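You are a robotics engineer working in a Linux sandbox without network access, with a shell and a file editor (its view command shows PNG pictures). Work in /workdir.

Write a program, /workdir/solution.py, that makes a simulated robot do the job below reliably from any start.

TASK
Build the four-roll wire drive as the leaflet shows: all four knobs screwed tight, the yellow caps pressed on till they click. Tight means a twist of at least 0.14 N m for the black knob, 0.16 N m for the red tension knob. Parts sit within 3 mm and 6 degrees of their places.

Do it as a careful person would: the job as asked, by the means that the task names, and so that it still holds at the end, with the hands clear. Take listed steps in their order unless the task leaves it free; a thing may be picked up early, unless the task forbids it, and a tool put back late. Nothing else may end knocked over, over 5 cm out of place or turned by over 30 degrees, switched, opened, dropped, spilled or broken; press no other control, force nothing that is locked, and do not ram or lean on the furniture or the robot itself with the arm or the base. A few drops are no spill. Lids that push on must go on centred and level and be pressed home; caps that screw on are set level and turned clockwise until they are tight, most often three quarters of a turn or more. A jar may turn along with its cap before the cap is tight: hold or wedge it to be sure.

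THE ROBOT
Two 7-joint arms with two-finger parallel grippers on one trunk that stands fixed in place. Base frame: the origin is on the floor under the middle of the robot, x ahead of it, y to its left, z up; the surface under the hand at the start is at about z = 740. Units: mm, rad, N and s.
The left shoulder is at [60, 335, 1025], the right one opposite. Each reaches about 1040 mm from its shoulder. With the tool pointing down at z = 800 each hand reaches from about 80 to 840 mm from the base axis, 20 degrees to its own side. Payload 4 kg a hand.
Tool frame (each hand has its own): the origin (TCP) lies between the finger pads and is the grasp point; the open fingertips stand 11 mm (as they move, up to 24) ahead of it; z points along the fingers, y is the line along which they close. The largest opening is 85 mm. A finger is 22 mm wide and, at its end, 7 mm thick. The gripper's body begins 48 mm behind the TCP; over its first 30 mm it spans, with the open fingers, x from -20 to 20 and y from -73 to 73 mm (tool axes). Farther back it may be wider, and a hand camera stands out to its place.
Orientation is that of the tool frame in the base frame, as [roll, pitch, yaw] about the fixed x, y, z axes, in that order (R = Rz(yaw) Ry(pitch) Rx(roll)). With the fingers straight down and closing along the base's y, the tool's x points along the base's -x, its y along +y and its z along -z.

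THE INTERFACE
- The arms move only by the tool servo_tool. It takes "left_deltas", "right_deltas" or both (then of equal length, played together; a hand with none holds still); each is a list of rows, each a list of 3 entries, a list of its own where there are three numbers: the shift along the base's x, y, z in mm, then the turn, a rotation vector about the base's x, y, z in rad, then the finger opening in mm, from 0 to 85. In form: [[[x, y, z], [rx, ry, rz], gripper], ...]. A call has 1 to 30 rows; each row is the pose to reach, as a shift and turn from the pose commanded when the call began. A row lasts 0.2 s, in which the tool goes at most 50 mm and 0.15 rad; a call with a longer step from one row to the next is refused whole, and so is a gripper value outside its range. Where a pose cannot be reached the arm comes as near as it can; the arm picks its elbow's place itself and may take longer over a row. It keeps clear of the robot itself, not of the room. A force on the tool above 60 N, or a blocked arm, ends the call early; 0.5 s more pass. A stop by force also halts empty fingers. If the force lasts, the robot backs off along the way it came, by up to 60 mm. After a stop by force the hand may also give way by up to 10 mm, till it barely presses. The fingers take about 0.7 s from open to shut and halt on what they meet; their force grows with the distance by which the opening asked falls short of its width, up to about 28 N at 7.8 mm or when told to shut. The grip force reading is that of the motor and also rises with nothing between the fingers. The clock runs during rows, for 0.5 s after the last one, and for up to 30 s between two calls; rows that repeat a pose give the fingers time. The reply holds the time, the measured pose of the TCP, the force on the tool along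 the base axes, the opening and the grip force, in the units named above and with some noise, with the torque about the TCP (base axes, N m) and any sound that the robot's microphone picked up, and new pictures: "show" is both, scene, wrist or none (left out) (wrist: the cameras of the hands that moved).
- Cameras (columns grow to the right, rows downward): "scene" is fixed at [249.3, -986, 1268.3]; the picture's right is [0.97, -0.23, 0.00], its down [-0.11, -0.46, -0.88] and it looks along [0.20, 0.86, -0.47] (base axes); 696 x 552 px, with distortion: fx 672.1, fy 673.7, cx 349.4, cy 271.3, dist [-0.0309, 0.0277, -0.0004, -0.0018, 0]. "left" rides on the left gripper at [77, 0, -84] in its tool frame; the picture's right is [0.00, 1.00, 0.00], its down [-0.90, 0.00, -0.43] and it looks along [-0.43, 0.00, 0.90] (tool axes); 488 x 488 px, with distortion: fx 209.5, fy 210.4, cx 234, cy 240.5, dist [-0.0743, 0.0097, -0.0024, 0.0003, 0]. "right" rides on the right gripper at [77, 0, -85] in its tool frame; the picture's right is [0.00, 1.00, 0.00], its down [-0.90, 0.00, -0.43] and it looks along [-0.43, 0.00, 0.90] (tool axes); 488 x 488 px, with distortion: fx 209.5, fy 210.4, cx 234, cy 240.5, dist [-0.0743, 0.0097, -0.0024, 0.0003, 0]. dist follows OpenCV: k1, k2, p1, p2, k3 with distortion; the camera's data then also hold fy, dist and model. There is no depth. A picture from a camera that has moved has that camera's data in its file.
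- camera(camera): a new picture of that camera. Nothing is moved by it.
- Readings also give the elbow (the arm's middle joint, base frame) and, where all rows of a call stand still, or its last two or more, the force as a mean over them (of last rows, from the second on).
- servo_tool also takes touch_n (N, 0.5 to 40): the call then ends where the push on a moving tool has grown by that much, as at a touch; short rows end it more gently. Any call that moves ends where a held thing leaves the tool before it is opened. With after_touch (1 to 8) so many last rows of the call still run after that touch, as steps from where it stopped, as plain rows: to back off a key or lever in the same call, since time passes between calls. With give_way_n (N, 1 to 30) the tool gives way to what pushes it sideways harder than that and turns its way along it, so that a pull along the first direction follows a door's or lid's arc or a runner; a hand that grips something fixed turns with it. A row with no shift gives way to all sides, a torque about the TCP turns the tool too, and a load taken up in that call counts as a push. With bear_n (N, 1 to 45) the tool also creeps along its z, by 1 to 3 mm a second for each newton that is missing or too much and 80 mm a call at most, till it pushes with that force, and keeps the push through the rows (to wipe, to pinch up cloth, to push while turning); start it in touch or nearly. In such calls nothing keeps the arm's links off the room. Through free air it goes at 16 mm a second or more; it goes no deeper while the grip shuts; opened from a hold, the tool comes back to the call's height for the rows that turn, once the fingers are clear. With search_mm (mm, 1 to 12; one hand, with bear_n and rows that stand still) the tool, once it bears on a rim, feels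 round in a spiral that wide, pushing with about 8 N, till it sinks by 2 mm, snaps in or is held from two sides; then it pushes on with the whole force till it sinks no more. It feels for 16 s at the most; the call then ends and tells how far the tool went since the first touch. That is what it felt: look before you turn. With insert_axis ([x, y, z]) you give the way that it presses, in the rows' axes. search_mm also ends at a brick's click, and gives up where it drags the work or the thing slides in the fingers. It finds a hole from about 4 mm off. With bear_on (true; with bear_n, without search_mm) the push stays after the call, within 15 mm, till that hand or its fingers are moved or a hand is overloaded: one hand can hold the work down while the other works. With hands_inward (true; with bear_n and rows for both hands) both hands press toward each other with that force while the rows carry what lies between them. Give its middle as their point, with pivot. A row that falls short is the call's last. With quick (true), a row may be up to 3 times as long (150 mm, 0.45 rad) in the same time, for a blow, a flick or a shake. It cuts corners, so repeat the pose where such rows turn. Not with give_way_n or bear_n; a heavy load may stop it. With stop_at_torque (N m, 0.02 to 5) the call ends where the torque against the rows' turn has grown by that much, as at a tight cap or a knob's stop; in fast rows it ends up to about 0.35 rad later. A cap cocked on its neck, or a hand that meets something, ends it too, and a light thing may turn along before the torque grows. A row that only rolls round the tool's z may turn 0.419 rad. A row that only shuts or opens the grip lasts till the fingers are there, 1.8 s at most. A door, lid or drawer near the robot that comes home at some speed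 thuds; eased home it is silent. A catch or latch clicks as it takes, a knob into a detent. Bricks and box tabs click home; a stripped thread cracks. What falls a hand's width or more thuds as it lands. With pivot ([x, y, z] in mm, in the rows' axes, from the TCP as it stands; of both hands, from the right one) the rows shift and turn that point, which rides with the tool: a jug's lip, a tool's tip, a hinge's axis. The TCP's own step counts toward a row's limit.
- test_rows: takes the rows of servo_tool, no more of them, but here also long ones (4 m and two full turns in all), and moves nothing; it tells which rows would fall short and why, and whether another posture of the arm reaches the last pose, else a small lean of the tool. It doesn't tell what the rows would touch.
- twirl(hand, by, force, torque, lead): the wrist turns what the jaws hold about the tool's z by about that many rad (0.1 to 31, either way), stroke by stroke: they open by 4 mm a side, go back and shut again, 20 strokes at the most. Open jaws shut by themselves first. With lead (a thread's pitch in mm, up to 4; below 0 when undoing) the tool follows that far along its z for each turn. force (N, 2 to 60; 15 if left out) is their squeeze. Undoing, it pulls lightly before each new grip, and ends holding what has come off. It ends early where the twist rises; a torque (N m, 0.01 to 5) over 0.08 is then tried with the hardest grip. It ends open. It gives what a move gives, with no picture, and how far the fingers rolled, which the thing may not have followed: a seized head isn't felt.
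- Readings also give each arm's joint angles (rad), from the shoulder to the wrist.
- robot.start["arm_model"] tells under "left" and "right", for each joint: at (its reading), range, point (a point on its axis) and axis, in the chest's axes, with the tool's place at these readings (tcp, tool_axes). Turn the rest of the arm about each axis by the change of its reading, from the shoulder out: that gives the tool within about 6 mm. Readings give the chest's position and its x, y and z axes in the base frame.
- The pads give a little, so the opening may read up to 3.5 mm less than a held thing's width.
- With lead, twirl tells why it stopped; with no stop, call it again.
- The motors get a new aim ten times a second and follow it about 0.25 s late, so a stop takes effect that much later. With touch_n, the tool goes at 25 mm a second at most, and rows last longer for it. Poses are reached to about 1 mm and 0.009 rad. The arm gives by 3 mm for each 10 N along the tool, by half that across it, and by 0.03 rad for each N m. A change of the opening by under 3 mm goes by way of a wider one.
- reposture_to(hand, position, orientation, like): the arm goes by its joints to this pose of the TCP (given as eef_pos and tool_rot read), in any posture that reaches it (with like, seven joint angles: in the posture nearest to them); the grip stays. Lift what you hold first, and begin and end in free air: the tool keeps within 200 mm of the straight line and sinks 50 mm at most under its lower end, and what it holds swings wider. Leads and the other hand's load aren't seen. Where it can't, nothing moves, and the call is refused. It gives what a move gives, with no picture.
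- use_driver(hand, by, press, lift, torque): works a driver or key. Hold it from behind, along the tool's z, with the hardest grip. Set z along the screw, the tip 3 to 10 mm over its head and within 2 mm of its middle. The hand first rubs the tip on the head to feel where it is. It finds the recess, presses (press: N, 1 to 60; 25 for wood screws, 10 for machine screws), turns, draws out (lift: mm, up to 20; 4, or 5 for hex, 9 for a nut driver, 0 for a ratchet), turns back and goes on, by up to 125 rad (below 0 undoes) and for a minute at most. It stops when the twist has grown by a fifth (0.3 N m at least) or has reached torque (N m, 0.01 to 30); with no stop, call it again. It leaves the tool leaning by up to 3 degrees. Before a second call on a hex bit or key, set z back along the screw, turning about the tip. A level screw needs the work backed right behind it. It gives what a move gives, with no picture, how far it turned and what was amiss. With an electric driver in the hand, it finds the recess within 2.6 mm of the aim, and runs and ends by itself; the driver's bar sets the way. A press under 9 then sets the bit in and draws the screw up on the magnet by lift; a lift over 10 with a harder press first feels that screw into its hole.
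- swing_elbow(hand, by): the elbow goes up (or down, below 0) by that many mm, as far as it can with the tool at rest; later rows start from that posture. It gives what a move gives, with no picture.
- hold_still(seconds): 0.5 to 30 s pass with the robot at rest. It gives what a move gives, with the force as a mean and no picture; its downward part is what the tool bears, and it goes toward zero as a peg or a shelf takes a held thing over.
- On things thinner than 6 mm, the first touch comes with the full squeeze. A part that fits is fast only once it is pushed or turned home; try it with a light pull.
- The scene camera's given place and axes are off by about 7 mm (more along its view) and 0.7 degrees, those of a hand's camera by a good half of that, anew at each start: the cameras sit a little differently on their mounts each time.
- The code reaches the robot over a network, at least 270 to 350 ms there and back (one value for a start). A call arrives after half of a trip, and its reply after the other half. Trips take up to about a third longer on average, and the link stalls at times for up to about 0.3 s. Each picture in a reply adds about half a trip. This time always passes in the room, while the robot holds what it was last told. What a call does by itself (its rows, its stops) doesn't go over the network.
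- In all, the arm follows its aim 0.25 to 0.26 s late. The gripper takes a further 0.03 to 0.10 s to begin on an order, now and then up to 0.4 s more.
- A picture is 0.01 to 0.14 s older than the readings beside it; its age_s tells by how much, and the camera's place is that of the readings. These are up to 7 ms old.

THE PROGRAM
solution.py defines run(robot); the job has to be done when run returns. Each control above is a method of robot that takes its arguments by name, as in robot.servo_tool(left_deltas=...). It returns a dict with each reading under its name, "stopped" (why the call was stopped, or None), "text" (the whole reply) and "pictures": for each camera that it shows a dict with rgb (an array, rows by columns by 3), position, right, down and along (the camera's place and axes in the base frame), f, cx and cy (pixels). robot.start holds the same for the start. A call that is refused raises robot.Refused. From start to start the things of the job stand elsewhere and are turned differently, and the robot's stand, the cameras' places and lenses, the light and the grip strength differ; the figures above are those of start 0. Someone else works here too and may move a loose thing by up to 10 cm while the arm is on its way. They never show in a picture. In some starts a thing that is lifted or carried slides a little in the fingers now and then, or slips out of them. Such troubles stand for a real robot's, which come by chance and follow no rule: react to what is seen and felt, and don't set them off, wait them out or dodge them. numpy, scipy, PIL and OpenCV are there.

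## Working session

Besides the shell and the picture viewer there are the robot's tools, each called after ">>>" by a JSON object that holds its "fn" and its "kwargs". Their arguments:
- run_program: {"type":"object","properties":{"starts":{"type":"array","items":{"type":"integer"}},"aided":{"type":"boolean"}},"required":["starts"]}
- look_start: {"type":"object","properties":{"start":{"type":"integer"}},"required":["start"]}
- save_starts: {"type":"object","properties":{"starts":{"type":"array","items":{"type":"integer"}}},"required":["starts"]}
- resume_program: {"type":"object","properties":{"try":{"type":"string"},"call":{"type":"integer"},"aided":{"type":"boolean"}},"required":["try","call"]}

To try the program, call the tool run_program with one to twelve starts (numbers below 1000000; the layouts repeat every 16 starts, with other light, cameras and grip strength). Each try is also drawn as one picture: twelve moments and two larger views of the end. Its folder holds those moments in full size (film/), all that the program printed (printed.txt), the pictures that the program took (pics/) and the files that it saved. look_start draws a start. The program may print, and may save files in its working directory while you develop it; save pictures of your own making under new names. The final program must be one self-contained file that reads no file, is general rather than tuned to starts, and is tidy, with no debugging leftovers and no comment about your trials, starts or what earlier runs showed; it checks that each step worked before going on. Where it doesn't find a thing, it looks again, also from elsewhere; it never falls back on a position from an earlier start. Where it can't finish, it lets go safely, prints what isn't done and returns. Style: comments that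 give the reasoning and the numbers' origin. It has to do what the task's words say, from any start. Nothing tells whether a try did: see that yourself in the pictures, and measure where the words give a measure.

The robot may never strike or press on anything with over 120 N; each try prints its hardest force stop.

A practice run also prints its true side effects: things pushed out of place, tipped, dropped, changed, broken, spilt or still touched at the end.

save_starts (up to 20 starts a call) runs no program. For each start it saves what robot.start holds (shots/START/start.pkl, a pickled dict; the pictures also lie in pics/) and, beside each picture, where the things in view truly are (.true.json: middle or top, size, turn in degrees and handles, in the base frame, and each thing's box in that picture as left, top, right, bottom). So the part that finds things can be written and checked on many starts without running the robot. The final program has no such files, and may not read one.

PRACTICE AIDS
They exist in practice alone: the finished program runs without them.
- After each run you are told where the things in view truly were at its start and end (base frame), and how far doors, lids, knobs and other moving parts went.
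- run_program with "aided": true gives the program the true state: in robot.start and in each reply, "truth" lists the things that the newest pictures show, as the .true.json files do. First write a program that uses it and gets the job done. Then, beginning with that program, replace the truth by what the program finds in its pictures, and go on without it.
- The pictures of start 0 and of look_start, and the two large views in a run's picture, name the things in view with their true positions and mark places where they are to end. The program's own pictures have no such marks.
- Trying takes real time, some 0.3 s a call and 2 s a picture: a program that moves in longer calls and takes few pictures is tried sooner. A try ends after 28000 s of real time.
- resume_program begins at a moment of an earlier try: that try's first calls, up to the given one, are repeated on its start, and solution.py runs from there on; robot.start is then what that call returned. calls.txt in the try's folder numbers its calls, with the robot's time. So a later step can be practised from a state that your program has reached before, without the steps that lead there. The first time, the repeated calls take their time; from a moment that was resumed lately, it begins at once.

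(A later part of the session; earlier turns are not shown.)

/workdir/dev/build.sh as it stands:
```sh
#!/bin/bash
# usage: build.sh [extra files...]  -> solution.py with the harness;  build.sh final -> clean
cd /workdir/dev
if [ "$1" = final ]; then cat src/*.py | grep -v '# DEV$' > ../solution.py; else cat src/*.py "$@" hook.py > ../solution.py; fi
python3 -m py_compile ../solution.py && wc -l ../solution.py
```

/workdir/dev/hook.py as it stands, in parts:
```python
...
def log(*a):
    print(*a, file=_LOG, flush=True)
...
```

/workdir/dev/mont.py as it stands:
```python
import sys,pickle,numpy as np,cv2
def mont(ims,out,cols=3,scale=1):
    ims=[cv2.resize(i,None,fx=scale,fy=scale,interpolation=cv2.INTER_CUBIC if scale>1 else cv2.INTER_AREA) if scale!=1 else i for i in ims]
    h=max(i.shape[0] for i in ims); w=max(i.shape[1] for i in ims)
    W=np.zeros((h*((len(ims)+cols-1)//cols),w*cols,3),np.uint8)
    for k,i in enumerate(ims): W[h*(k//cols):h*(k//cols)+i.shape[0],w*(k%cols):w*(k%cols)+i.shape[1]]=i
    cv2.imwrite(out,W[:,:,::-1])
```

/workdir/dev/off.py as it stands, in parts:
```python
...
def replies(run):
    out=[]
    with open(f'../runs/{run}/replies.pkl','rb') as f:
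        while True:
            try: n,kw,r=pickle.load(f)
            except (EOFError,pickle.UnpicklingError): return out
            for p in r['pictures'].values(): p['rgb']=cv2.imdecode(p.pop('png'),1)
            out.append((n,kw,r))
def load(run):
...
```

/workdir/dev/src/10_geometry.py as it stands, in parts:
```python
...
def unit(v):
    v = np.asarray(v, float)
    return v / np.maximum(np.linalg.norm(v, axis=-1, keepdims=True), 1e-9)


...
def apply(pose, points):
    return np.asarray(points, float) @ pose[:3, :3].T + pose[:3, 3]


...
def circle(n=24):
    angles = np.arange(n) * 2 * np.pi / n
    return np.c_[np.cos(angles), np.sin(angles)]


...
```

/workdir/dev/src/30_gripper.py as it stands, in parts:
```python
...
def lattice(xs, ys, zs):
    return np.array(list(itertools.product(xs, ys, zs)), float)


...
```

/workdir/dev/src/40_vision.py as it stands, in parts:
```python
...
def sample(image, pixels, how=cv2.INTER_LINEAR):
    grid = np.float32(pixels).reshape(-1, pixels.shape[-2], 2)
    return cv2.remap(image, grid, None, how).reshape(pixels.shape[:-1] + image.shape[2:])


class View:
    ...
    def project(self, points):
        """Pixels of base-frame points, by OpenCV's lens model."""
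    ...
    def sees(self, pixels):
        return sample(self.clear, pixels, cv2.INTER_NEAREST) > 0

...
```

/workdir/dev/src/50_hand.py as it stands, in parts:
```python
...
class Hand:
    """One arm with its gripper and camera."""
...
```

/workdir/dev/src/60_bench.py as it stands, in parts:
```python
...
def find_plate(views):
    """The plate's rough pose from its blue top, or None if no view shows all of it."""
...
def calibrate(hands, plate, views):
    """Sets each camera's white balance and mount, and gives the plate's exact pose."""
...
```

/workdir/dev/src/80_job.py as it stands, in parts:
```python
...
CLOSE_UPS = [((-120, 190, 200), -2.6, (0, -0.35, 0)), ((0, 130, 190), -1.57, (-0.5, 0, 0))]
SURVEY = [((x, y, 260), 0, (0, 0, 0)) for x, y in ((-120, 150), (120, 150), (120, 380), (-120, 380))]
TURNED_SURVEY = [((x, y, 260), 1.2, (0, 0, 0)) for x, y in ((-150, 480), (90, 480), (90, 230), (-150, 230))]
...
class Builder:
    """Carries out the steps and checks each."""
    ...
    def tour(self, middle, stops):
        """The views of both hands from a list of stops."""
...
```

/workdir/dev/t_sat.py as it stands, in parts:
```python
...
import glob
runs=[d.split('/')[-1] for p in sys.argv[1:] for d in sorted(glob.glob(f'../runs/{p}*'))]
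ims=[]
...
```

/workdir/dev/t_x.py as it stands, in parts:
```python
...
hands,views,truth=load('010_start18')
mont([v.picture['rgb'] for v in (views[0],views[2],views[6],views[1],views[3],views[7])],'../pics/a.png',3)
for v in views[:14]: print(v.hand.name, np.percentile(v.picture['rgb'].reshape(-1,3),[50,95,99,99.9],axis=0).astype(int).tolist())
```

View /workdir/pics/a.png

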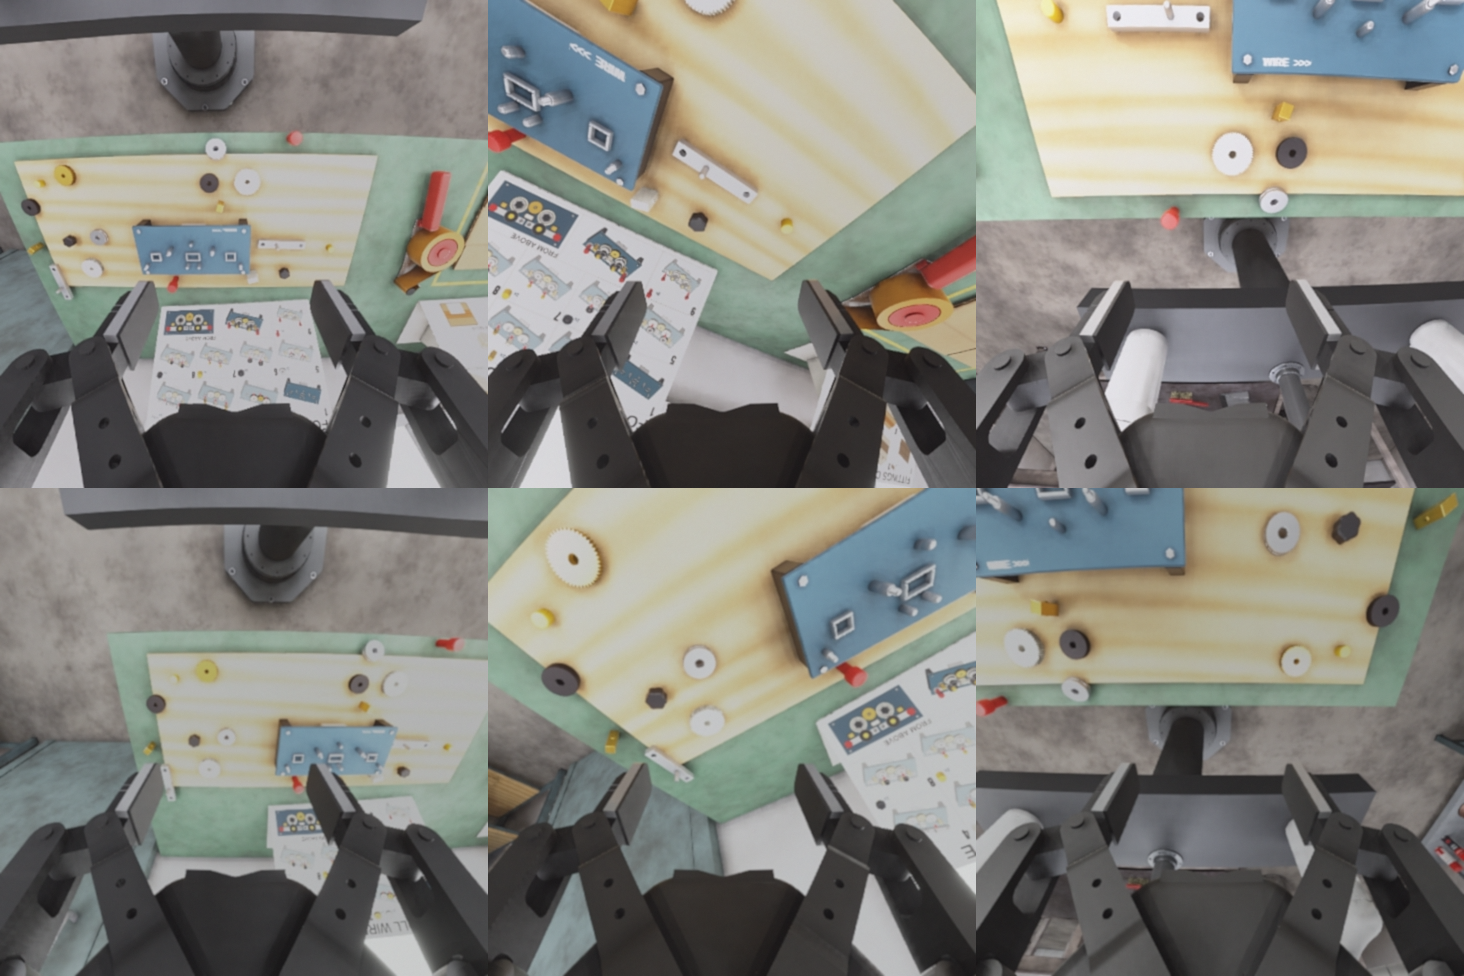

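>>> {"fn": "save_starts", "kwargs": {"starts": [1000,1001,1002,1003,1004,1005,1006,1007,1008,1009,1010,1011,1012,1013,1014,1015,1026,1042,1058,1074]}}

```text
shots/1000: start.pkl, pics/000_scene.true.json, pics/000_right.true.json, pics/000_left.true.json
shots/1001: start.pkl, pics/000_scene.true.json, pics/000_right.true.json, pics/000_left.true.json
shots/1002: start.pkl, pics/000_scene.true.json, pics/000_right.true.json, pics/000_left.true.json
shots/1003: start.pkl, pics/000_scene.true.json, pics/000_right.true.json, pics/000_left.true.json
shots/1004: start.pkl, pics/000_scene.true.json, pics/000_right.true.json, pics/000_left.true.json
shots/1005: start.pkl, pics/000_scene.true.json, pics/000_right.true.json, pics/000_left.true.json
shots/1006: start.pkl, pics/000_scene.true.json, pics/000_right.true.json, pics/000_left.true.json
shots/1007: start.pkl, pics/000_scene.true.json, pics/000_right.true.json, pics/000_left.true.json
shots/1008: start.pkl, pics/000_scene.true.json, pics/000_right.true.json, pics/000_left.true.json
shots/1009: start.pkl, pics/000_scene.true.json, pics/000_right.true.json, pics/000_left.true.json
shots/1010: start.pkl, pics/000_scene.true.json, pics/000_right.true.json, pics/000_left.true.json
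shots/1011: start.pkl, pics/000_scene.true.json, pics/000_right.true.json, pics/000_left.true.json
shots/1012: start.pkl, pics/000_scene.true.json, pics/000_right.true.json, pics/000_left.true.json
shots/1013: start.pkl, pics/000_scene.true.json, pics/000_right.true.json, pics/000_left.true.json
shots/1014: start.pkl, pics/000_scene.true.json, pics/000_right.true.json, pics/000_left.true.json
shots/1015: start.pkl, pics/000_scene.true.json, pics/000_right.true.json, pics/000_left.true.json
shots/1026: start.pkl, pics/000_scene.true.json, pics/000_right.true.json, pics/000_left.true.json
shots/1042: start.pkl, pics/000_scene.true.json, pics/000_right.true.json, pics/000_left.true.json
shots/1058: start.pkl, pics/000_scene.true.json, pics/000_right.true.json, pics/000_left.true.json
shots/1074: start.pkl, pics/000_scene.true.json, pics/000_right.true.json, pics/000_left.true.json
```

>>> {"fn": "save_starts", "kwargs": {"starts": [1016,1017,1018,1019,1020,1021,1022,1023,1024,1025,1027,1028,1029,1030,1031,1032,1033,1034,1035,1036]}}

```text
shots/1016: start.pkl, pics/000_scene.true.json, pics/000_right.true.json, pics/000_left.true.json
shots/1017: start.pkl, pics/000_scene.true.json, pics/000_right.true.json, pics/000_left.true.json
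shots/1018: start.pkl, pics/000_scene.true.json, pics/000_right.true.json, pics/000_left.true.json
shots/1019: start.pkl, pics/000_scene.true.json, pics/000_right.true.json, pics/000_left.true.json
shots/1020: start.pkl, pics/000_scene.true.json, pics/000_right.true.json, pics/000_left.true.json
shots/1021: start.pkl, pics/000_scene.true.json, pics/000_right.true.json, pics/000_left.true.json
shots/1022: start.pkl, pics/000_scene.true.json, pics/000_right.true.json, pics/000_left.true.json
shots/1023: start.pkl, pics/000_scene.true.json, pics/000_right.true.json, pics/000_left.true.json
shots/1024: start.pkl, pics/000_scene.true.json, pics/000_right.true.json, pics/000_left.true.json
shots/1025: start.pkl, pics/000_scene.true.json, pics/000_right.true.json, pics/000_left.true.json
shots/1027: start.pkl, pics/000_scene.true.json, pics/000_right.true.json, pics/000_left.true.json
shots/1028: start.pkl, pics/000_scene.true.json, pics/000_right.true.json, pics/000_left.true.json
shots/1029: start.pkl, pics/000_scene.true.json, pics/000_right.true.json, pics/000_left.true.json
shots/1030: start.pkl, pics/000_scene.true.json, pics/000_right.true.json, pics/000_left.true.json
shots/1031: start.pkl, pics/000_scene.true.json, pics/000_right.true.json, pics/000_left.true.json
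shots/1032: start.pkl, pics/000_scene.true.json, pics/000_right.true.json, pics/000_left.true.json
shots/1033: start.pkl, pics/000_scene.true.json, pics/000_right.true.json, pics/000_left.true.json
shots/1034: start.pkl, pics/000_scene.true.json, pics/000_right.true.json, pics/000_left.true.json
shots/1035: start.pkl, pics/000_scene.true.json, pics/000_right.true.json, pics/000_left.true.json
shots/1036: start.pkl, pics/000_scene.true.json, pics/000_right.true.json, pics/000_left.true.json
```

```bash
cd /workdir/dev; cat > t_sh.py <<'E'
from off import *
ims=[]
for d in sorted(glob.glob('../shots/1???'),key=lambda d:(int(d[-4:])%16,d)):
    s=pickle.load(open(d+'/start.pkl','rb')); n=int(d[-4:])
    im=cv2.resize(s['pictures']['left']['rgb'][60:360],None,fx=.5,fy=.5,interpolation=cv2.INTER_AREA).copy()
    cv2.putText(im,f'{n} L{n%16}',(2,14),0,.5,(255,255,0),1); ims.append(im)
mont(ims,'../pics/a.png',6)
E
python3 t_sh.py
```

```text
(no output)
```

View /workdir/pics/a.png

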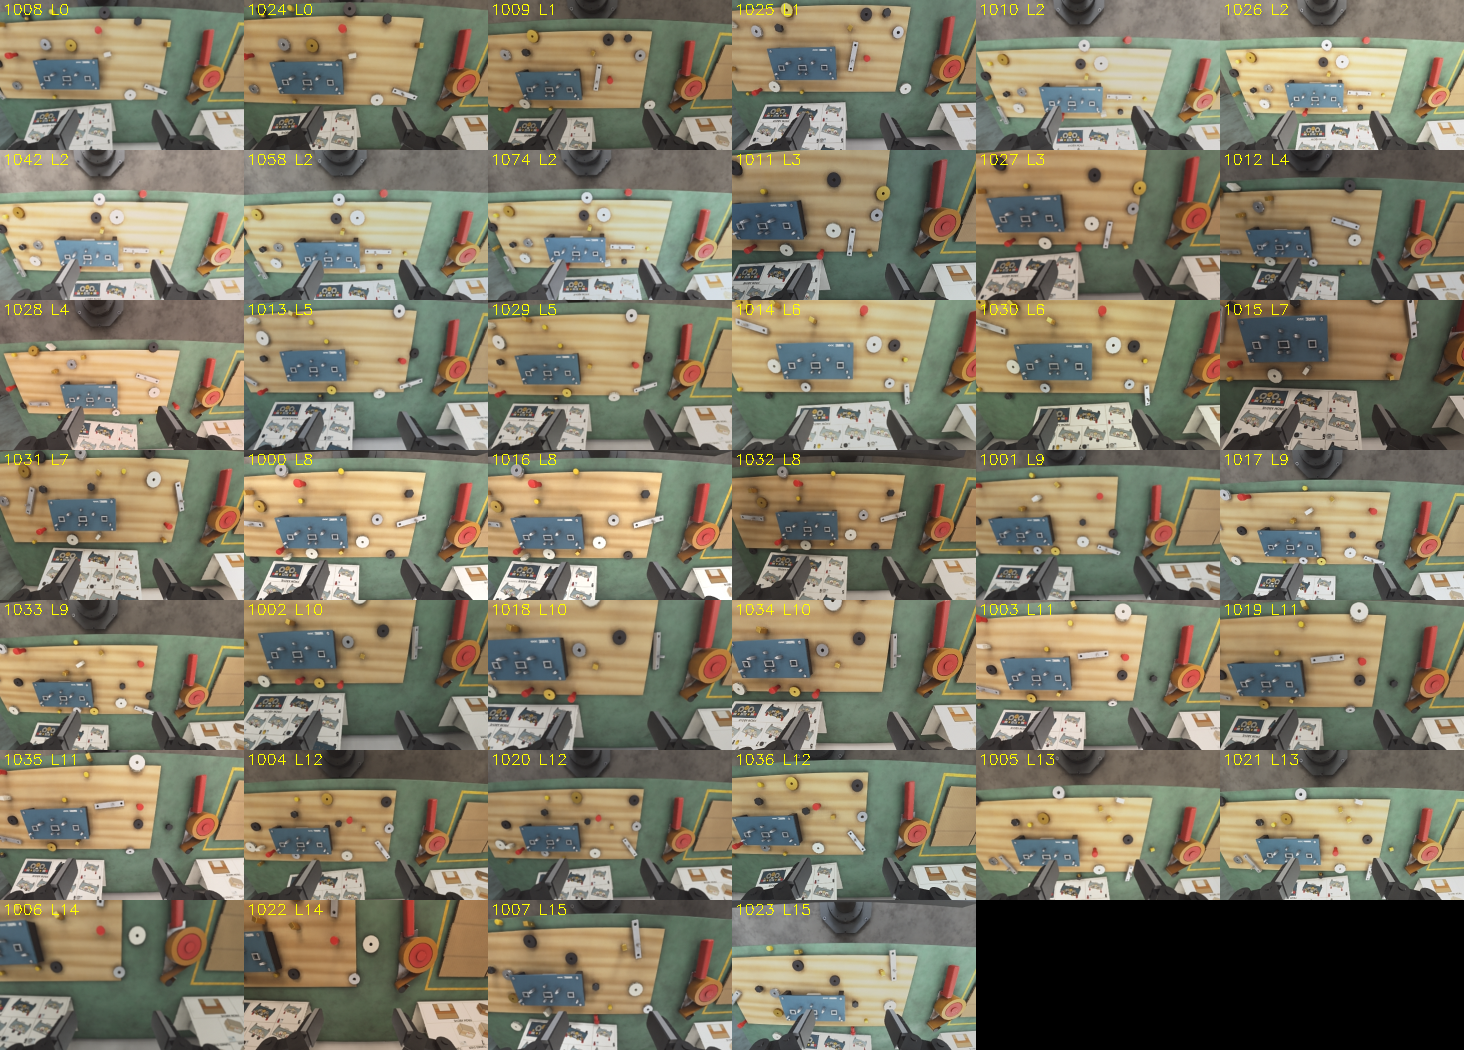

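```bash
cd /workdir/dev; cat > ex8.py <<'E'

def run(robot):
    b = Builder(robot)
    plate = find_plate([hand.view for hand in b.hands])
    log('plate', None if plate is None else plate[:3, 3])
    if plate is None:
        plate = find_plate(b.tour(np.array([450, 0, 900]), SURVEY))
    b.tour(plate[:3, 3], CLOSE_UPS + SURVEY + TURNED_SURVEY)
E
./build.sh ex8.py; cat > t_x.py <<'E'
from off import *
for d in sorted(glob.glob('../shots/*')):
    s=pickle.load(open(d+'/start.pkl','rb')); robot=types.SimpleNamespace(start=s)
    hands=[Hand(robot,n) for n in ('left','right')]
    P=find_plate([h.view for h in hands]); print(d.split('/')[-1],int(d.split('/')[-1])%16,None if P is None else P[:2,3].round(),s['left_eef_pos'][2],end=' | ')
E
python3 t_x.py
```

```text
1673 ../solution.py
0 0 [484. -53.] 1064.9 | 1 1 [ 535. -115.] 1079.0 | 10 10 [434.  36.] 1066.6 | 1000 8 [ 433. -153.] 1056.3 | 1001 9 [527.  -5.] 1103.0 | 1002 10 [436.  43.] 1076.0 | 1003 11 [ 484. -101.] 1076.5 | 1004 12 [531. -65.] 1101.8 | 1005 13 [581. -56.] 1052.9 | 1006 14 [432. -14.] 1034.9 | 1007 15 [ 531. -111.] 1043.2 | 1008 0 [481. -60.] 1100.9 | 1009 1 [ 525. -116.] 1089.2 | 1010 2 [587.  38.] 1071.9 | 1011 3 [ 538. -156.] 1025.0 | 1012 4 [580.  44.] 1067.9 | 1013 5 [440. -14.] 1117.8 | 1014 6 [432.  -1.] 1067.3 | 1015 7 [437.  43.] 1031.3 | 1016 8 [ 435. -160.] 1059.0 | 1017 9 [533.  -8.] 1083.9 | 1018 10 [430.  44.] 1018.8 | 1019 11 [ 483. -113.] 1041.0 | 1020 12 [533. -57.] 1112.8 | 1021 13 [582. -59.] 1064.9 | 1022 14 [433.  -9.] 1028.2 | 1023 15 [ 532. -108.] 1044.2 | 1024 0 [482. -63.] 1047.6 | 1025 1 [ 542. -114.] 1098.9 | 1026 2 [582.  32.] 1116.3 | 1027 3 [ 533. -158.] 1057.8 | 1028 4 [581.  38.] 1122.4 | 1029 5 [431. -10.] 1119.9 | 1030 6 [432. -10.] 1063.7 | 1031 7 [435.  39.] 1106.2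 | 1032 8 [ 440. -167.] 1123.2 | 1033 9 [535. -16.] 1101.3 | 1034 10 [432.  35.] 1052.0 | 1035 11 [ 482. -107.] 1092.1 | 1036 12 [534. -56.] 1073.9 | 1042 2 [580.  36.] 1066.2 | 1058 2 [581.  40.] 1059.4 | 1074 2 [580.  34.] 1088.7 | 11 11 [ 485. -115.] 1057.8 | 12 12 [535. -61.] 1035.3 | 13 13 [577. -59.] 1122.7 | 14 14 [435. -10.] 1063.2 | 15 15 [ 526. -113.] 1019.6 | 2 2 [584.  43.] 1097.7 | 3 3 [ 535. -154.] 1038.4 | 4 4 [585.  37.] 1053.8 | 5 5 [435. -13.] 1019.5 | 6 6 [434.  -5.] 1060.0 | 7 7 [435.  35.] 1063.4 | 8 8 [ 434. -164.] 1031.6 | 9 9 [532.   1.] 1103.9 | 
```

>>> {"fn": "run_program", "kwargs": {"starts": [1010,1058,1023,1028,1015,1022,1014,1000], "aided": true}}

```text
start 1010: the program ran to its end; ended at 33 s after 10 calls; force stops 0; side effects: none; picture: runs/013_start1010/film.png
truly, at the start (base frame, mm): brass pinion middle [423.0, -232.0, 756.0], turned 41.0 degrees; white wire guide middle [672.0, 175.0, 768.0], turned -73.0 degrees; white gear middle [444.0, 158.0, 756.0], turned 88.0 degrees; grooved drive roll middle [381.0, 95.0, 753.0], turned -102.0 degrees; pressure arm middle [589.0, 243.0, 767.0], turned 88.0 degrees; black pressure roll middle [446.0, 79.0, 756.0], turned 173.0 degrees; brass wire guide middle [492.0, 101.0, 768.0], turned 164.0 degrees; white gear middle [655.0, -238.0, 756.0], turned 33.0 degrees; grooved drive roll middle [568.0, -195.0, 756.0], turned 91.0 degrees; pressure arm middle [704.0, -346.0, 767.0], turned -178.0 degrees; black pressure roll middle [491.0, -344.0, 756.0], turned -41.0 degrees; brass wire guide middle [597.0, -375.0, 758.0], turned 132.0 degrees; black knob middle [666.0, 255.0, 762.0], turned -80.0 degrees; yellow axle cap middle [601.0, 362.0, 758.0],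 turned -88.0 degrees; red tension knob middle [361.0, 244.0, 763.0], turned -130.0 degrees; black knob middle [574.0, -267.0, 762.0], turned 26.0 degrees
truly, at the end (base frame, mm): brass pinion middle [423.0, -232.0, 756.0], turned 41.0 degrees; white wire guide middle [672.0, 175.0, 768.0], turned -73.0 degrees; white gear middle [444.0, 158.0, 756.0], turned 88.0 degrees; grooved drive roll middle [381.0, 95.0, 753.0], turned -102.0 degrees; pressure arm middle [589.0, 243.0, 767.0], turned 88.0 degrees; black pressure roll middle [446.0, 79.0, 756.0], turned 173.0 degrees; brass wire guide middle [492.0, 101.0, 768.0], turned 164.0 degrees; white gear middle [655.0, -238.0, 756.0], turned 33.0 degrees; grooved drive roll middle [568.0, -195.0, 756.0], turned 91.0 degrees; pressure arm middle [704.0, -346.0, 767.0], turned -178.0 degrees; black pressure roll middle [491.0, -344.0, 756.0], turned -41.0 degrees; brass wire guide middle [597.0, -375.0, 758.0], turned 132.0 degrees; black knob middle [666.0, 255.0, 762.0], turned -80.0 degrees; yellow axle cap middle [601.0, 362.0, 758.0], turned -88.0 degrees; red tension knob middle [361.0, 244.0, 763.0], turned -130.0 degrees; black knob middle [574.0, -267.0, 762.0], turned 26.0 degrees

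start 1058: the program ran to its end; ended at 33 s after 10 calls; force stops 0; side effects: none; picture: runs/013_start1058/film.png
truly, at the start (base frame, mm): brass pinion middle [423.0, -232.0, 756.0], turned 41.0 degrees; white wire guide middle [672.0, 175.0, 768.0], turned -73.0 degrees; white gear middle [444.0, 158.0, 756.0], turned 88.0 degrees; grooved drive roll middle [381.0, 95.0, 753.0], turned -102.0 degrees; pressure arm middle [588.0, 243.0, 767.0], turned 88.0 degrees; black pressure roll middle [446.0, 79.0, 756.0], turned 173.0 degrees; brass wire guide middle [492.0, 101.0, 768.0], turned 164.0 degrees; white gear middle [655.0, -238.0, 756.0], turned 33.0 degrees; grooved drive roll middle [568.0, -195.0, 756.0], turned 91.0 degrees; pressure arm middle [704.0, -346.0, 767.0], turned -178.0 degrees; black pressure roll middle [491.0, -344.0, 756.0], turned -41.0 degrees; brass wire guide middle [597.0, -375.0, 758.0], turned 132.0 degrees; black knob middle [666.0, 255.0, 762.0], turned -80.0 degrees; yellow axle cap middle [601.0, 362.0, 758.0], turned -88.0 degrees; red tension knob middle [361.0, 244.0, 763.0], turned -130.0 degrees; black knob middle [574.0, -267.0, 762.0], turned 26.0 degrees
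truly, at the end (base frame, mm): brass pinion middle [423.0, -232.0, 756.0], turned 41.0 degrees; white wire guide middle [672.0, 175.0, 768.0], turned -73.0 degrees; white gear middle [444.0, 158.0, 756.0], turned 88.0 degrees; grooved drive roll middle [381.0, 95.0, 753.0], turned -102.0 degrees; pressure arm middle [588.0, 243.0, 767.0], turned 88.0 degrees; black pressure roll middle [446.0, 79.0, 756.0], turned 173.0 degrees; brass wire guide middle [492.0, 101.0, 768.0], turned 164.0 degrees; white gear middle [655.0, -238.0, 756.0], turned 33.0 degrees; grooved drive roll middle [568.0, -195.0, 756.0], turned 91.0 degrees; pressure arm middle [704.0, -346.0, 767.0], turned -178.0 degrees; black pressure roll middle [491.0, -344.0, 756.0], turned -41.0 degrees; brass wire guide middle [597.0, -375.0, 758.0], turned 132.0 degrees; black knob middle [666.0, 255.0, 762.0], turned -80.0 degrees; yellow axle cap middle [601.0, 362.0, 758.0], turned -88.0 degrees; red tension knob middle [361.0, 244.0, 763.0], turned -130.0 degrees; black knob middle [574.0, -267.0, 762.0], turned 26.0 degrees

start 1023: the program ran to its end; ended at 34 s after 10 calls; force stops 0; side effects: none; picture: runs/013_start1023/film.png
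truly, at the start (base frame, mm): brass pinion middle [588.0, -297.0, 756.0], turned 121.0 degrees; white wire guide middle [646.0, -152.0, 768.0], turned -158.0 degrees; white gear middle [547.0, 207.0, 756.0], turned 165.0 degrees; grooved drive roll middle [639.0, 271.0, 756.0], turned 150.0 degrees; pressure arm middle [375.0, 190.0, 767.0], turned -168.0 degrees; black pressure roll middle [432.0, -24.0, 756.0], turned 55.0 degrees; brass wire guide middle [396.0, 148.0, 768.0], turned 15.0 degrees; white gear middle [759.0, -362.0, 746.0], turned 143.0 degrees; grooved drive roll middle [486.0, -280.0, 756.0], turned -178.0 degrees; pressure arm middle [517.0, -494.0, 767.0], turned 128.0 degrees; black pressure roll middle [374.0, -156.0, 756.0], turned -34.0 degrees; brass wire guide middle [325.0, -144.0, 758.0], turned 91.0 degrees; black knob middle [532.0, 56.0, 762.0], turned -92.0 degrees; yellow axle cap middle [628.0, 110.0, 758.0], turned 120.0 degrees; red tension knob middle [697.0, 50.0, 751.0], turned 94.0 degrees; black knob middle [464.0, -338.0, 762.0], turned 108.0 degrees
truly, at the end (base frame, mm): brass pinion middle [588.0, -297.0, 756.0], turned 121.0 degrees; white wire guide middle [646.0, -152.0, 768.0], turned -158.0 degrees; white gear middle [547.0, 207.0, 756.0], turned 165.0 degrees; grooved drive roll middle [639.0, 271.0, 756.0], turned 150.0 degrees; pressure arm middle [375.0, 190.0, 767.0], turned -168.0 degrees; black pressure roll middle [432.0, -24.0, 756.0], turned 55.0 degrees; brass wire guide middle [396.0, 148.0, 768.0], turned 15.0 degrees; white gear middle [759.0, -362.0, 746.0], turned 143.0 degrees; grooved drive roll middle [486.0, -280.0, 756.0], turned -178.0 degrees; pressure arm middle [517.0, -494.0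, 767.0], turned 128.0 degrees; black pressure roll middle [374.0, -156.0, 756.0], turned -34.0 degrees; brass wire guide middle [325.0, -144.0, 758.0], turned 91.0 degrees; black knob middle [532.0, 56.0, 762.0], turned -92.0 degrees; yellow axle cap middle [628.0, 110.0, 758.0], turned 120.0 degrees; red tension knob middle [697.0, 50.0, 751.0], turned 94.0 degrees; black knob middle [464.0, -338.0, 762.0], turned 108.0 degrees

start 1028: the program ran to its end; ended at 33 s after 10 calls; force stops 0; side effects: none; picture: runs/013_start1028/film.png
truly, at the start (base frame, mm): brass pinion middle [386.0, -193.0, 755.0], turned -152.0 degrees; white wire guide middle [372.0, -108.0, 758.0], turned 46.0 degrees; white gear middle [582.0, 343.0, 756.0], turned 66.0 degrees; grooved drive roll middle [702.0, 157.0, 756.0], turned -145.0 degrees; pressure arm middle [511.0, 303.0, 767.0], turned 73.0 degrees; black pressure roll middle [379.0, 312.0, 752.0], turned -129.0 degrees; brass wire guide middle [472.0, -109.0, 768.0], turned 82.0 degrees; white gear middle [697.0, -55.0, 756.0], turned 151.0 degrees; grooved drive roll middle [446.0, -34.0, 756.0], turned -154.0 degrees; pressure arm middle [649.0, -255.0, 767.0], turned -90.0 degrees; black pressure roll middle [667.0, -360.0, 752.0], turned -37.0 degrees; brass wire guide middle [415.0, 26.0, 768.0], turned -179.0 degrees; black knob middle [771.0, 299.0, 752.0], turned -132.0 degrees; yellow axle cap middle [700.0, 379.0, 758.0], turned -107.0 degrees; red tension knob middle [658.0, 467.0, 763.0], turned -38.0 degrees; black knob middle [747.0, -165.0, 753.0], turned -86.0 degrees
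truly, at the end (base frame, mm): brass pinion middle [386.0, -193.0, 755.0], turned -152.0 degrees; white wire guide middle [372.0, -108.0, 758.0], turned 46.0 degrees; white gear middle [582.0, 343.0, 756.0], turned 66.0 degrees; grooved drive roll middle [702.0, 157.0, 756.0], turned -145.0 degrees; pressure arm middle [511.0, 303.0, 767.0], turned 73.0 degrees; black pressure roll middle [379.0, 312.0, 752.0], turned -129.0 degrees; brass wire guide middle [472.0, -109.0, 768.0], turned 82.0 degrees; white gear middle [697.0, -55.0, 756.0], turned 151.0 degrees; grooved drive roll middle [446.0, -34.0, 756.0], turned -154.0 degrees; pressure arm middle [649.0, -255.0, 767.0], turned -90.0 degrees; black pressure roll middle [667.0, -360.0, 752.0], turned -37.0 degrees; brass wire guide middle [415.0, 26.0, 768.0], turned -179.0 degrees; black knob middle [771.0, 299.0, 752.0], turned -132.0 degrees; yellow axle cap middle [700.0, 379.0, 758.0], turned -107.0 degrees; red tension knob middle [658.0, 467.0, 763.0], turned -38.0 degrees; black knob middle [747.0, -165.0, 753.0], turned -86.0 degrees

start 1015: the program ran to its end; ended at 32 s after 10 calls; force stops 0; side effects: none; picture: runs/013_start1015/film.png
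truly, at the start (base frame, mm): brass pinion middle [272.0, -178.0, 756.0], turned -53.0 degrees; white wire guide middle [528.0, 89.0, 768.0], turned 142.0 degrees; white gear middle [310.0, 304.0, 756.0], turned 89.0 degrees; grooved drive roll middle [227.0, 43.0, 752.0], turned -68.0 degrees; pressure arm middle [369.0, 417.0, 767.0], turned -158.0 degrees; black pressure roll middle [223.0, 281.0, 751.0], turned -104.0 degrees; brass wire guide middle [549.0, 379.0, 768.0], turned 109.0 degrees; white gear middle [552.0, -36.0, 756.0], turned -154.0 degrees; grooved drive roll middle [374.0, -313.0, 756.0], turned -179.0 degrees; pressure arm middle [380.0, -187.0, 767.0], turned 152.0 degrees; black pressure roll middle [229.0, -107.0, 752.0], turned -166.0 degrees; brass wire guide middle [291.0, 105.0, 768.0], turned 139.0 degrees; black knob middle [335.0, 74.0, 762.0], turned -154.0 degrees; yellow axle cap middle [285.0, 193.0, 758.0], turned 0.0 degrees; red tension knob middle [480.0, 382.0, 773.0], turned -58.0 degrees; black knob middle [338.0, -114.0, 762.0], turned 19.0 degrees
truly, at the end (base frame, mm): brass pinion middle [272.0, -178.0, 756.0], turned -53.0 degrees; white wire guide middle [528.0, 89.0, 768.0], turned 142.0 degrees; white gear middle [310.0, 304.0, 756.0], turned 89.0 degrees; grooved drive roll middle [227.0, 43.0, 752.0], turned -68.0 degrees; pressure arm middle [369.0, 417.0, 767.0], turned -158.0 degrees; black pressure roll middle [223.0, 281.0, 751.0], turned -104.0 degrees; brass wire guide middle [549.0, 379.0, 768.0], turned 109.0 degrees; white gear middle [552.0, -36.0, 756.0], turned -154.0 degrees; grooved drive roll middle [374.0, -313.0, 756.0], turned -179.0 degrees; pressure arm middle [380.0, -187.0,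 767.0], turned 152.0 degrees; black pressure roll middle [229.0, -107.0, 752.0], turned -166.0 degrees; brass wire guide middle [291.0, 105.0, 768.0], turned 139.0 degrees; black knob middle [335.0, 74.0, 762.0], turned -154.0 degrees; yellow axle cap middle [285.0, 193.0, 758.0], turned 0.0 degrees; red tension knob middle [480.0, 382.0, 773.0], turned -58.0 degrees; black knob middle [338.0, -114.0, 762.0], turned 19.0 degrees

start 1022: the program ran to its end; ended at 41 s after 11 calls; force stops 0; side effects: none; picture: runs/013_start1022/film.png
truly, at the start (base frame, mm): brass pinion middle [277.0, 210.0, 756.0], turned -103.0 degrees; white wire guide middle [229.0, -72.0, 758.0], turned -112.0 degrees; white gear middle [419.0, 429.0, 746.0], turned 164.0 degrees; grooved drive roll middle [535.0, 373.0, 756.0], turned -11.0 degrees; pressure arm middle [287.0, 324.0, 767.0], turned -7.0 degrees; black pressure roll middle [516.0, 151.0, 756.0], turned -87.0 degrees; brass wire guide middle [365.0, 199.0, 768.0], turned 25.0 degrees; white gear middle [365.0, -359.0, 756.0], turned -117.0 degrees; grooved drive roll middle [476.0, -199.0, 756.0], turned -153.0 degrees; pressure arm middle [466.0, -370.0, 767.0], turned 149.0 degrees; black pressure roll middle [252.0, -227.0, 756.0], turned -61.0 degrees; brass wire guide middle [343.0, 89.0, 768.0], turned -34.0 degrees; black knob middle [215.0, 145.0, 752.0], turned -152.0 degrees; yellow axle cap middle [518.0, 83.0, 758.0], turned 125.0 degrees; red tension knob middle [408.0, 320.0, 773.0], turned -172.0 degrees; black knob middle [216.0, -149.0, 753.0], turned -85.0 degrees
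truly, at the end (base frame, mm): brass pinion middle [277.0, 210.0, 756.0], turned -103.0 degrees; white wire guide middle [229.0, -72.0, 758.0], turned -112.0 degrees; white gear middle [419.0, 429.0, 746.0], turned 164.0 degrees; grooved drive roll middle [535.0, 373.0, 756.0], turned -11.0 degrees; pressure arm middle [287.0, 324.0, 767.0], turned -7.0 degrees; black pressure roll middle [516.0, 151.0, 756.0], turned -87.0 degrees; brass wire guide middle [365.0, 199.0, 768.0], turned 25.0 degrees; white gear middle [365.0, -359.0, 756.0], turned -117.0 degrees; grooved drive roll middle [476.0, -199.0, 756.0], turned -153.0 degrees; pressure arm middle [466.0, -370.0, 767.0], turned 149.0 degrees; black pressure roll middle [252.0, -227.0, 756.0], turned -61.0 degrees; brass wire guide middle [343.0, 89.0, 768.0], turned -34.0 degrees; black knob middle [215.0, 145.0, 752.0], turned -152.0 degrees; yellow axle cap middle [518.0, 83.0, 758.0], turned 125.0 degrees; red tension knob middle [408.0, 320.0, 773.0], turned -172.0 degrees; black knob middle [216.0, -149.0, 753.0], turned -85.0 degrees

start 1014: the program ran to its end; ended at 32 s after 10 calls; force stops 0; side effects: none; picture: runs/013_start1014/film.png
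truly, at the start (base frame, mm): brass pinion middle [247.0, -243.0, 756.0], turned -26.0 degrees; white wire guide middle [221.0, -187.0, 758.0], turned -90.0 degrees; white gear middle [382.0, 188.0, 756.0], turned 68.0 degrees; grooved drive roll middle [526.0, 265.0, 756.0], turned 81.0 degrees; pressure arm middle [579.0, 352.0, 766.0], turned -160.0 degrees; black pressure roll middle [384.0, 261.0, 756.0], turned 29.0 degrees; brass wire guide middle [261.0, -126.0, 768.0], turned 35.0 degrees; white gear middle [455.0, -187.0, 756.0], turned 16.0 degrees; grooved drive roll middle [543.0, -77.0, 756.0], turned 116.0 degrees; pressure arm middle [317.0, -234.0, 767.0], turned 71.0 degrees; black pressure roll middle [449.0, -456.0, 746.0], turned -109.0 degrees; brass wire guide middle [310.0, -13.0, 768.0], turned -120.0 degrees; black knob middle [216.0, 134.0, 752.0], turned -137.0 degrees; yellow axle cap middle [432.0, 309.0, 758.0], turned -88.0 degrees; red tension knob middle [288.0, 144.0, 773.0], turned 106.0 degrees; black knob middle [587.0, -259.0, 752.0], turned -121.0 degrees
truly, at the end (base frame, mm): brass pinion middle [247.0, -243.0, 756.0], turned -26.0 degrees; white wire guide middle [221.0, -187.0, 758.0], turned -90.0 degrees; white gear middle [382.0, 188.0, 756.0], turned 68.0 degrees; grooved drive roll middle [526.0, 265.0, 756.0], turned 81.0 degrees; pressure arm middle [579.0, 352.0, 766.0], turned -160.0 degrees; black pressure roll middle [384.0, 261.0, 756.0], turned 29.0 degrees; brass wire guide middle [261.0, -126.0, 768.0], turned 35.0 degrees; white gear middle [455.0, -187.0, 756.0], turned 16.0 degrees; grooved drive roll middle [543.0, -77.0, 756.0], turned 116.0 degrees; pressure arm middle [317.0, -234.0, 767.0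], turned 71.0 degrees; black pressure roll middle [449.0, -456.0, 746.0], turned -109.0 degrees; brass wire guide middle [310.0, -13.0, 768.0], turned -120.0 degrees; black knob middle [216.0, 134.0, 752.0], turned -137.0 degrees; yellow axle cap middle [432.0, 309.0, 758.0], turned -88.0 degrees; red tension knob middle [288.0, 144.0, 773.0], turned 106.0 degrees; black knob middle [587.0, -259.0, 752.0], turned -121.0 degrees

start 1000: the program ran to its end; ended at 42 s after 11 calls; force stops 0; side effects: none; picture: runs/013_start1000/film.png
truly, at the start (base frame, mm): brass pinion middle [340.0, -363.0, 756.0], turned 174.0 degrees; white wire guide middle [555.0, -309.0, 768.0], turned -80.0 degrees; white gear middle [488.0, 20.0, 756.0], turned -48.0 degrees; grooved drive roll middle [396.0, 74.0, 756.0], turned -54.0 degrees; pressure arm middle [401.0, 205.0, 767.0], turned -74.0 degrees; black pressure roll middle [552.0, 143.0, 756.0], turned -155.0 degrees; brass wire guide middle [523.0, -67.0, 768.0], turned -56.0 degrees; white gear middle [543.0, -201.0, 756.0], turned 36.0 degrees; grooved drive roll middle [230.0, -245.0, 753.0], turned 118.0 degrees; pressure arm middle [405.0, -435.0, 767.0], turned -96.0 degrees; black pressure roll middle [590.0, -518.0, 746.0], turned 97.0 degrees; brass wire guide middle [291.0, -379.0, 768.0], turned 179.0 degrees; black knob middle [306.0, 176.0, 762.0], turned -176.0 degrees; yellow axle cap middle [241.0, -48.0, 758.0], turned 81.0 degrees; red tension knob middle [273.0, -179.0, 773.0], turned 8.0 degrees; black knob middle [284.0, -514.0, 762.0], turned -161.0 degrees
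truly, at the end (base frame, mm): brass pinion middle [340.0, -363.0, 756.0], turned 174.0 degrees; white wire guide middle [555.0, -309.0, 768.0], turned -80.0 degrees; white gear middle [488.0, 20.0, 756.0], turned -48.0 degrees; grooved drive roll middle [396.0, 74.0, 756.0], turned -54.0 degrees; pressure arm middle [401.0, 205.0, 767.0], turned -74.0 degrees; black pressure roll middle [552.0, 143.0, 756.0], turned -155.0 degrees; brass wire guide middle [523.0, -67.0, 768.0], turned -56.0 degrees; white gear middle [543.0, -201.0, 756.0], turned 36.0 degrees; grooved drive roll middle [230.0, -245.0, 753.0], turned 118.0 degrees; pressure arm middle [405.0, -435.0, 767.0], turned -96.0 degrees; black pressure roll middle [590.0, -518.0, 746.0], turned 97.0 degrees; brass wire guide middle [291.0, -379.0, 768.0], turned 179.0 degrees; black knob middle [306.0, 176.0, 762.0], turned -176.0 degrees; yellow axle cap middle [241.0, -48.0, 758.0], turned 81.0 degrees; red tension knob middle [273.0, -179.0, 773.0], turned 8.0 degrees; black knob middle [284.0, -514.0, 762.0], turned -161.0 degrees
```

```bash
cd /workdir
cd dev; cat > cache.py <<'E'
# caches the survey views of runs (calibrated geometry) for quick colour experiments
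from off import *
import off
def replies_n(run,n):
    out=[]
    with open(f'../runs/{run}/replies.pkl','rb') as f:
        while sum(len(r['pictures'])>=2 for _,_,r in out)<n:
            try: a,kw,r=pickle.load(f)
            except EOFError: break
            if a=='note': break
            for p in r['pictures'].values(): p['rgb']=cv2.imdecode(p.pop('png'),1)
            out.append((a,kw,r))
    return out
def survey(run,n=7):
    off.replies=lambda run: replies_n(run,n)
    return load(run)
def runs_of(*ps): return [d.split('/')[-1] for p in ps for d in sorted(glob.glob(f'../runs/{p}'+('' if 'start' in p else '*')))]
E
cat > t_col3.py <<'E'
from cache import *
rows=[]
for run in runs_of('007','009','010','013'):
    hands,views,truth=survey(run); views=views[:14]
    P=calibrate(hands,find_plate(views[:2]),views)
    def top(name):
        return np.vstack([np.array(t['centre'])+np.c_[12*circle(12),np.full(12,6)] for t in truth if t['name']==name and t['tilt']<3] or [np.zeros((1,3))])
    sets=dict(wood=apply(P,lattice(np.arange(-170,120,10),np.r_[-350:-170:10,190:370:10],(-50,))),green=apply(P,lattice(np.r_[170:200:10],np.r_[-350:-170:10,190:370:10],(-60,))),blue=apply(P,lattice(np.arange(-50,50,10),np.arange(-110,110,10),(0,))),white=top('white gear'),brass=top('brass pinion'),steel=top('grooved drive roll'),black=top('black pressure roll'))
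    for h in hands:
        rows.append((run,h.name,{k:[sample(v.picture['rgb'],px)[v.sees(px)&(unit(v.eye-p)[:,2]>.65)] for v in views[2:] if v.hand is h for px in [v.project(p)]] for k,p in sets.items()}))
pickle.dump(rows,open('cols.pkl','wb'))
E
python3 t_col3.py; cat > t_col4.py <<'E'
from off import *
rows=pickle.load(open('cols.pkl','rb'))
def tr(c):
    r,g,b=np.log(c+10).T; return np.array([r-g,g-b-(r-g)/2,g]).T
for run,h,S in rows:
    if run[:3] not in('013','010'): continue
    blue=np.median(np.vstack(S['blue']),0); gain=np.array([77,99,112])/blue
    out=[]
    w=tr(np.vstack(S['wood'])*gain); o=np.argsort(w[:,1]+w[:,0]/2); 
    print(run[9:],h[0],blue.astype(int),'wood',np.median(w,0),np.median(w[o[len(o)//15:len(o)//5]],0),*[f"{k} {np.median(tr(np.vstack(S[k])*gain),0)}" for k in ('green','white','brass','black') if len(np.vstack(S[k]))])
E
python3 t_col4.py | sed 's/  */ /g; s/\[ /[/g; s/ \]/]/g; s/\b0\././g'
```

```text
17 l [62 76 84] wood [.16 .25 5.16] [.14 .17 5.06] green [-.21 .29 4.85] white [. .07 5.46] brass [.15 .67 5.28] black [.05 -.01 4.34]
17 r [68 91 105] wood [.19 .25 5.08] [.17 .23 5.18] green [-.16 .27 4.63] white [.05 .08 5.35] brass [.21 .63 5.08] black [.08 -.02 4.1]
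18 l [113 143 167] wood [.01 .13 5.02] [-. .07 5.03] green [-.17 .22 4.79] white [-.01 .02 5.05] black [.05 -.04 4.35]
18 r [103 131 148] wood [.02 .14 4.93] [-. .07 4.97] green [-.19 .22 4.7] white [-.02 . 4.98] brass [-.01 .04 4.95] black [.04 -.05 4.32]
19 l [75 99 111] wood [.17 .22 5.2] [.13 .19 5.27] green [-.14 .24 4.93] white [.05 .01 5.41] brass [.23 .64 5.08] black [.1 -.04 4.23]
19 r [92 119 133] wood [.15 .23 4.98] [.13 .21 5.04] green [-.18 .25 4.64] white [.01 .03 5.22] black [.05 -.03 4.41]
21 l [79 104 114] wood [.17 .23 5.14] [.13 .21 5.22] green [-.15 .24 4.84] brass [.25 .6 4.79]
21 r [92 118 129] wood [.16 .23 4.99] [.13 .18 5.07] green [-.15 .25 4.6] white [.01 -.01 5.26] brass [.14 .56 5.1] black [.08 -.04 3.97]
22 l [90 103 111] wood [.14 .24 5.13] [.1 .19 5.23] green [-.16 .26 4.78] white [.02 .02 5.36] black [.07 -.02 4.26]
22 r [84 113 130] wood [.17 .22 5.03] [.14 .2 5.1] green [-.16 .24 4.72] white [.04 .04 5.23] brass [.13 .61 5.16] black [.07 -.04 4.]
29 l [84 104 114] wood [.16 .24 5.18] [.14 .22 5.25] green [-.15 .23 4.92] white [.03 .07 5.42] brass [.25 .61 4.73] black [.07 -.03 4.34]
29 r [79 102 112] wood [.17 .24 5.04] [.14 .22 5.1] green [-.18 .26 4.59] white [.02 .07 5.22] brass [.22 .64 4.93]
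30 l [74 97 115] wood [.16 .24 5.18] [.12 .22 5.26] green [-.16 .25 4.94] white [.02 .04 5.42] brass [.15 .67 5.22] black [.08 -.03 4.27]
30 r [97 125 147] wood [.14 .23 5.02] [.1 .21 5.07] green [-.17 .25 4.65] white [-. .05 5.23] brass [.07 .52 5.18] black [.05 -.04 4.32]
48 l [76 95 108] wood [.15 .26 5.17] [.12 .24 5.26] green [-.2 .28 4.86] white [-.01 .07 5.41] brass [.17 .43 4.85]
48 r [75 93 105] wood [.15 .26 5.1] [.12 .24 5.19] green [-.21 .28 4.75] white [-.02 .09 5.44] brass [.17 .65 5.17] black [.03 -.01 4.23]
1000 l [86 109 126] wood [.15 .24 5.15] [.12 .19 5.14] green [-.19 .27 4.87] white [.01 .06 5.37] black [.05 -.02 4.3]
1000 r [80 107 125] wood [.18 .23 5.01] [.15 .21 5.06] green [-.12 .06 4.7] white [.03 .07 5.3] brass [.22 .63 4.94] black [.06 -.03 4.07]
1010 l [89 118 136] wood [.11 .2 5.13] [.07 .15 5.19] green [-.15 .23 4.76] white [.04 .01 5.25] black [.08 -.05 4.39]
1010 r [107 138 160] wood [.1 .21 5.01] [.06 .17 5.07] green [-.18 .23 4.67] white [.01 .02 5.19] brass [.04 .45 5.16] black [.04 -.04 4.16]
1014 l [79 106 120] wood [.13 .22 5.15] [.09 .17 5.21] green [-.14 .24 4.83] white [.03 -. 5.26] black [.09 -.04 4.3]
1014 r [96 124 141] wood [.12 .23 5.] [.08 .21 5.07] green [-.18 .25 4.69] white [-. .03 5.18] brass [.08 .56 5.11] black [.05 -.04 4.07]
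1015 l [60 74 85] wood [.19 .26 5.23] [.17 .23 5.3] green [-.17 .28 4.98] white [.03 .09 5.56] black [.08 .25 4.96]
1015 r [72 94 116] wood [.18 .25 4.96] [.16 .2 4.86] green [-.18 .27 4.62] white [.02 .1 5.29] brass [.2 .58 5.03] black [-.19 .21 4.77]
1022 l [64 77 82] wood [.2 .24 5.13] [.18 .21 5.22] green [-.18 .27 4.91] white [.03 .05 5.53] brass [.26 .6 4.9] black [.08 -.03 4.24]
1022 r [69 88 97] wood [.18 .25 5.07] [.15 .21 5.13] green [-.18 .27 4.66] white [.02 .07 5.36] black [.07 -.03 4.23]
1023 l [98 133 157] wood [.1 .18 5.07] [.07 .13 5.1] green [-.17 .24 4.78] white [.05 .03 5.15] brass [.12 .51 5.02] black [.05 -.06 4.29]
1023 r [95 132 160] wood [.11 .19 5.] [.08 .16 5.02] green [-.19 .23 4.66] white [.03 .03 5.06] brass [.08 .48 5.02] black [.04 -.04 4.37]
1028 l [91 110 122] wood [.13 .2 5.16] [.1 .16 5.24] green [-.16 .24 4.82] white [.05 .02 5.31] brass [.1 .04 5.03] black [.1 .04 5.03]
1028 r [88 116 136] wood [.13 .21 5.04] [.1 .18 5.12] green [-.19 .23 4.7] white [.03 .03 5.19] brass [.09 -.01 4.71] black [.09 -.01 4.71]
1058 l [103 138 161] wood [.08 .2 5.1] [.04 .15 5.14] green [-.16 .22 4.78] white [.01 .01 5.18] black [.06 -.03 4.39]
1058 r [103 131 150] wood [.09 .22 5.01] [.04 .17 5.06] green [-.18 .24 4.75] white [-.01 .01 5.15] brass [.02 .36 5.13] black [.05 -.03 4.29]
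```

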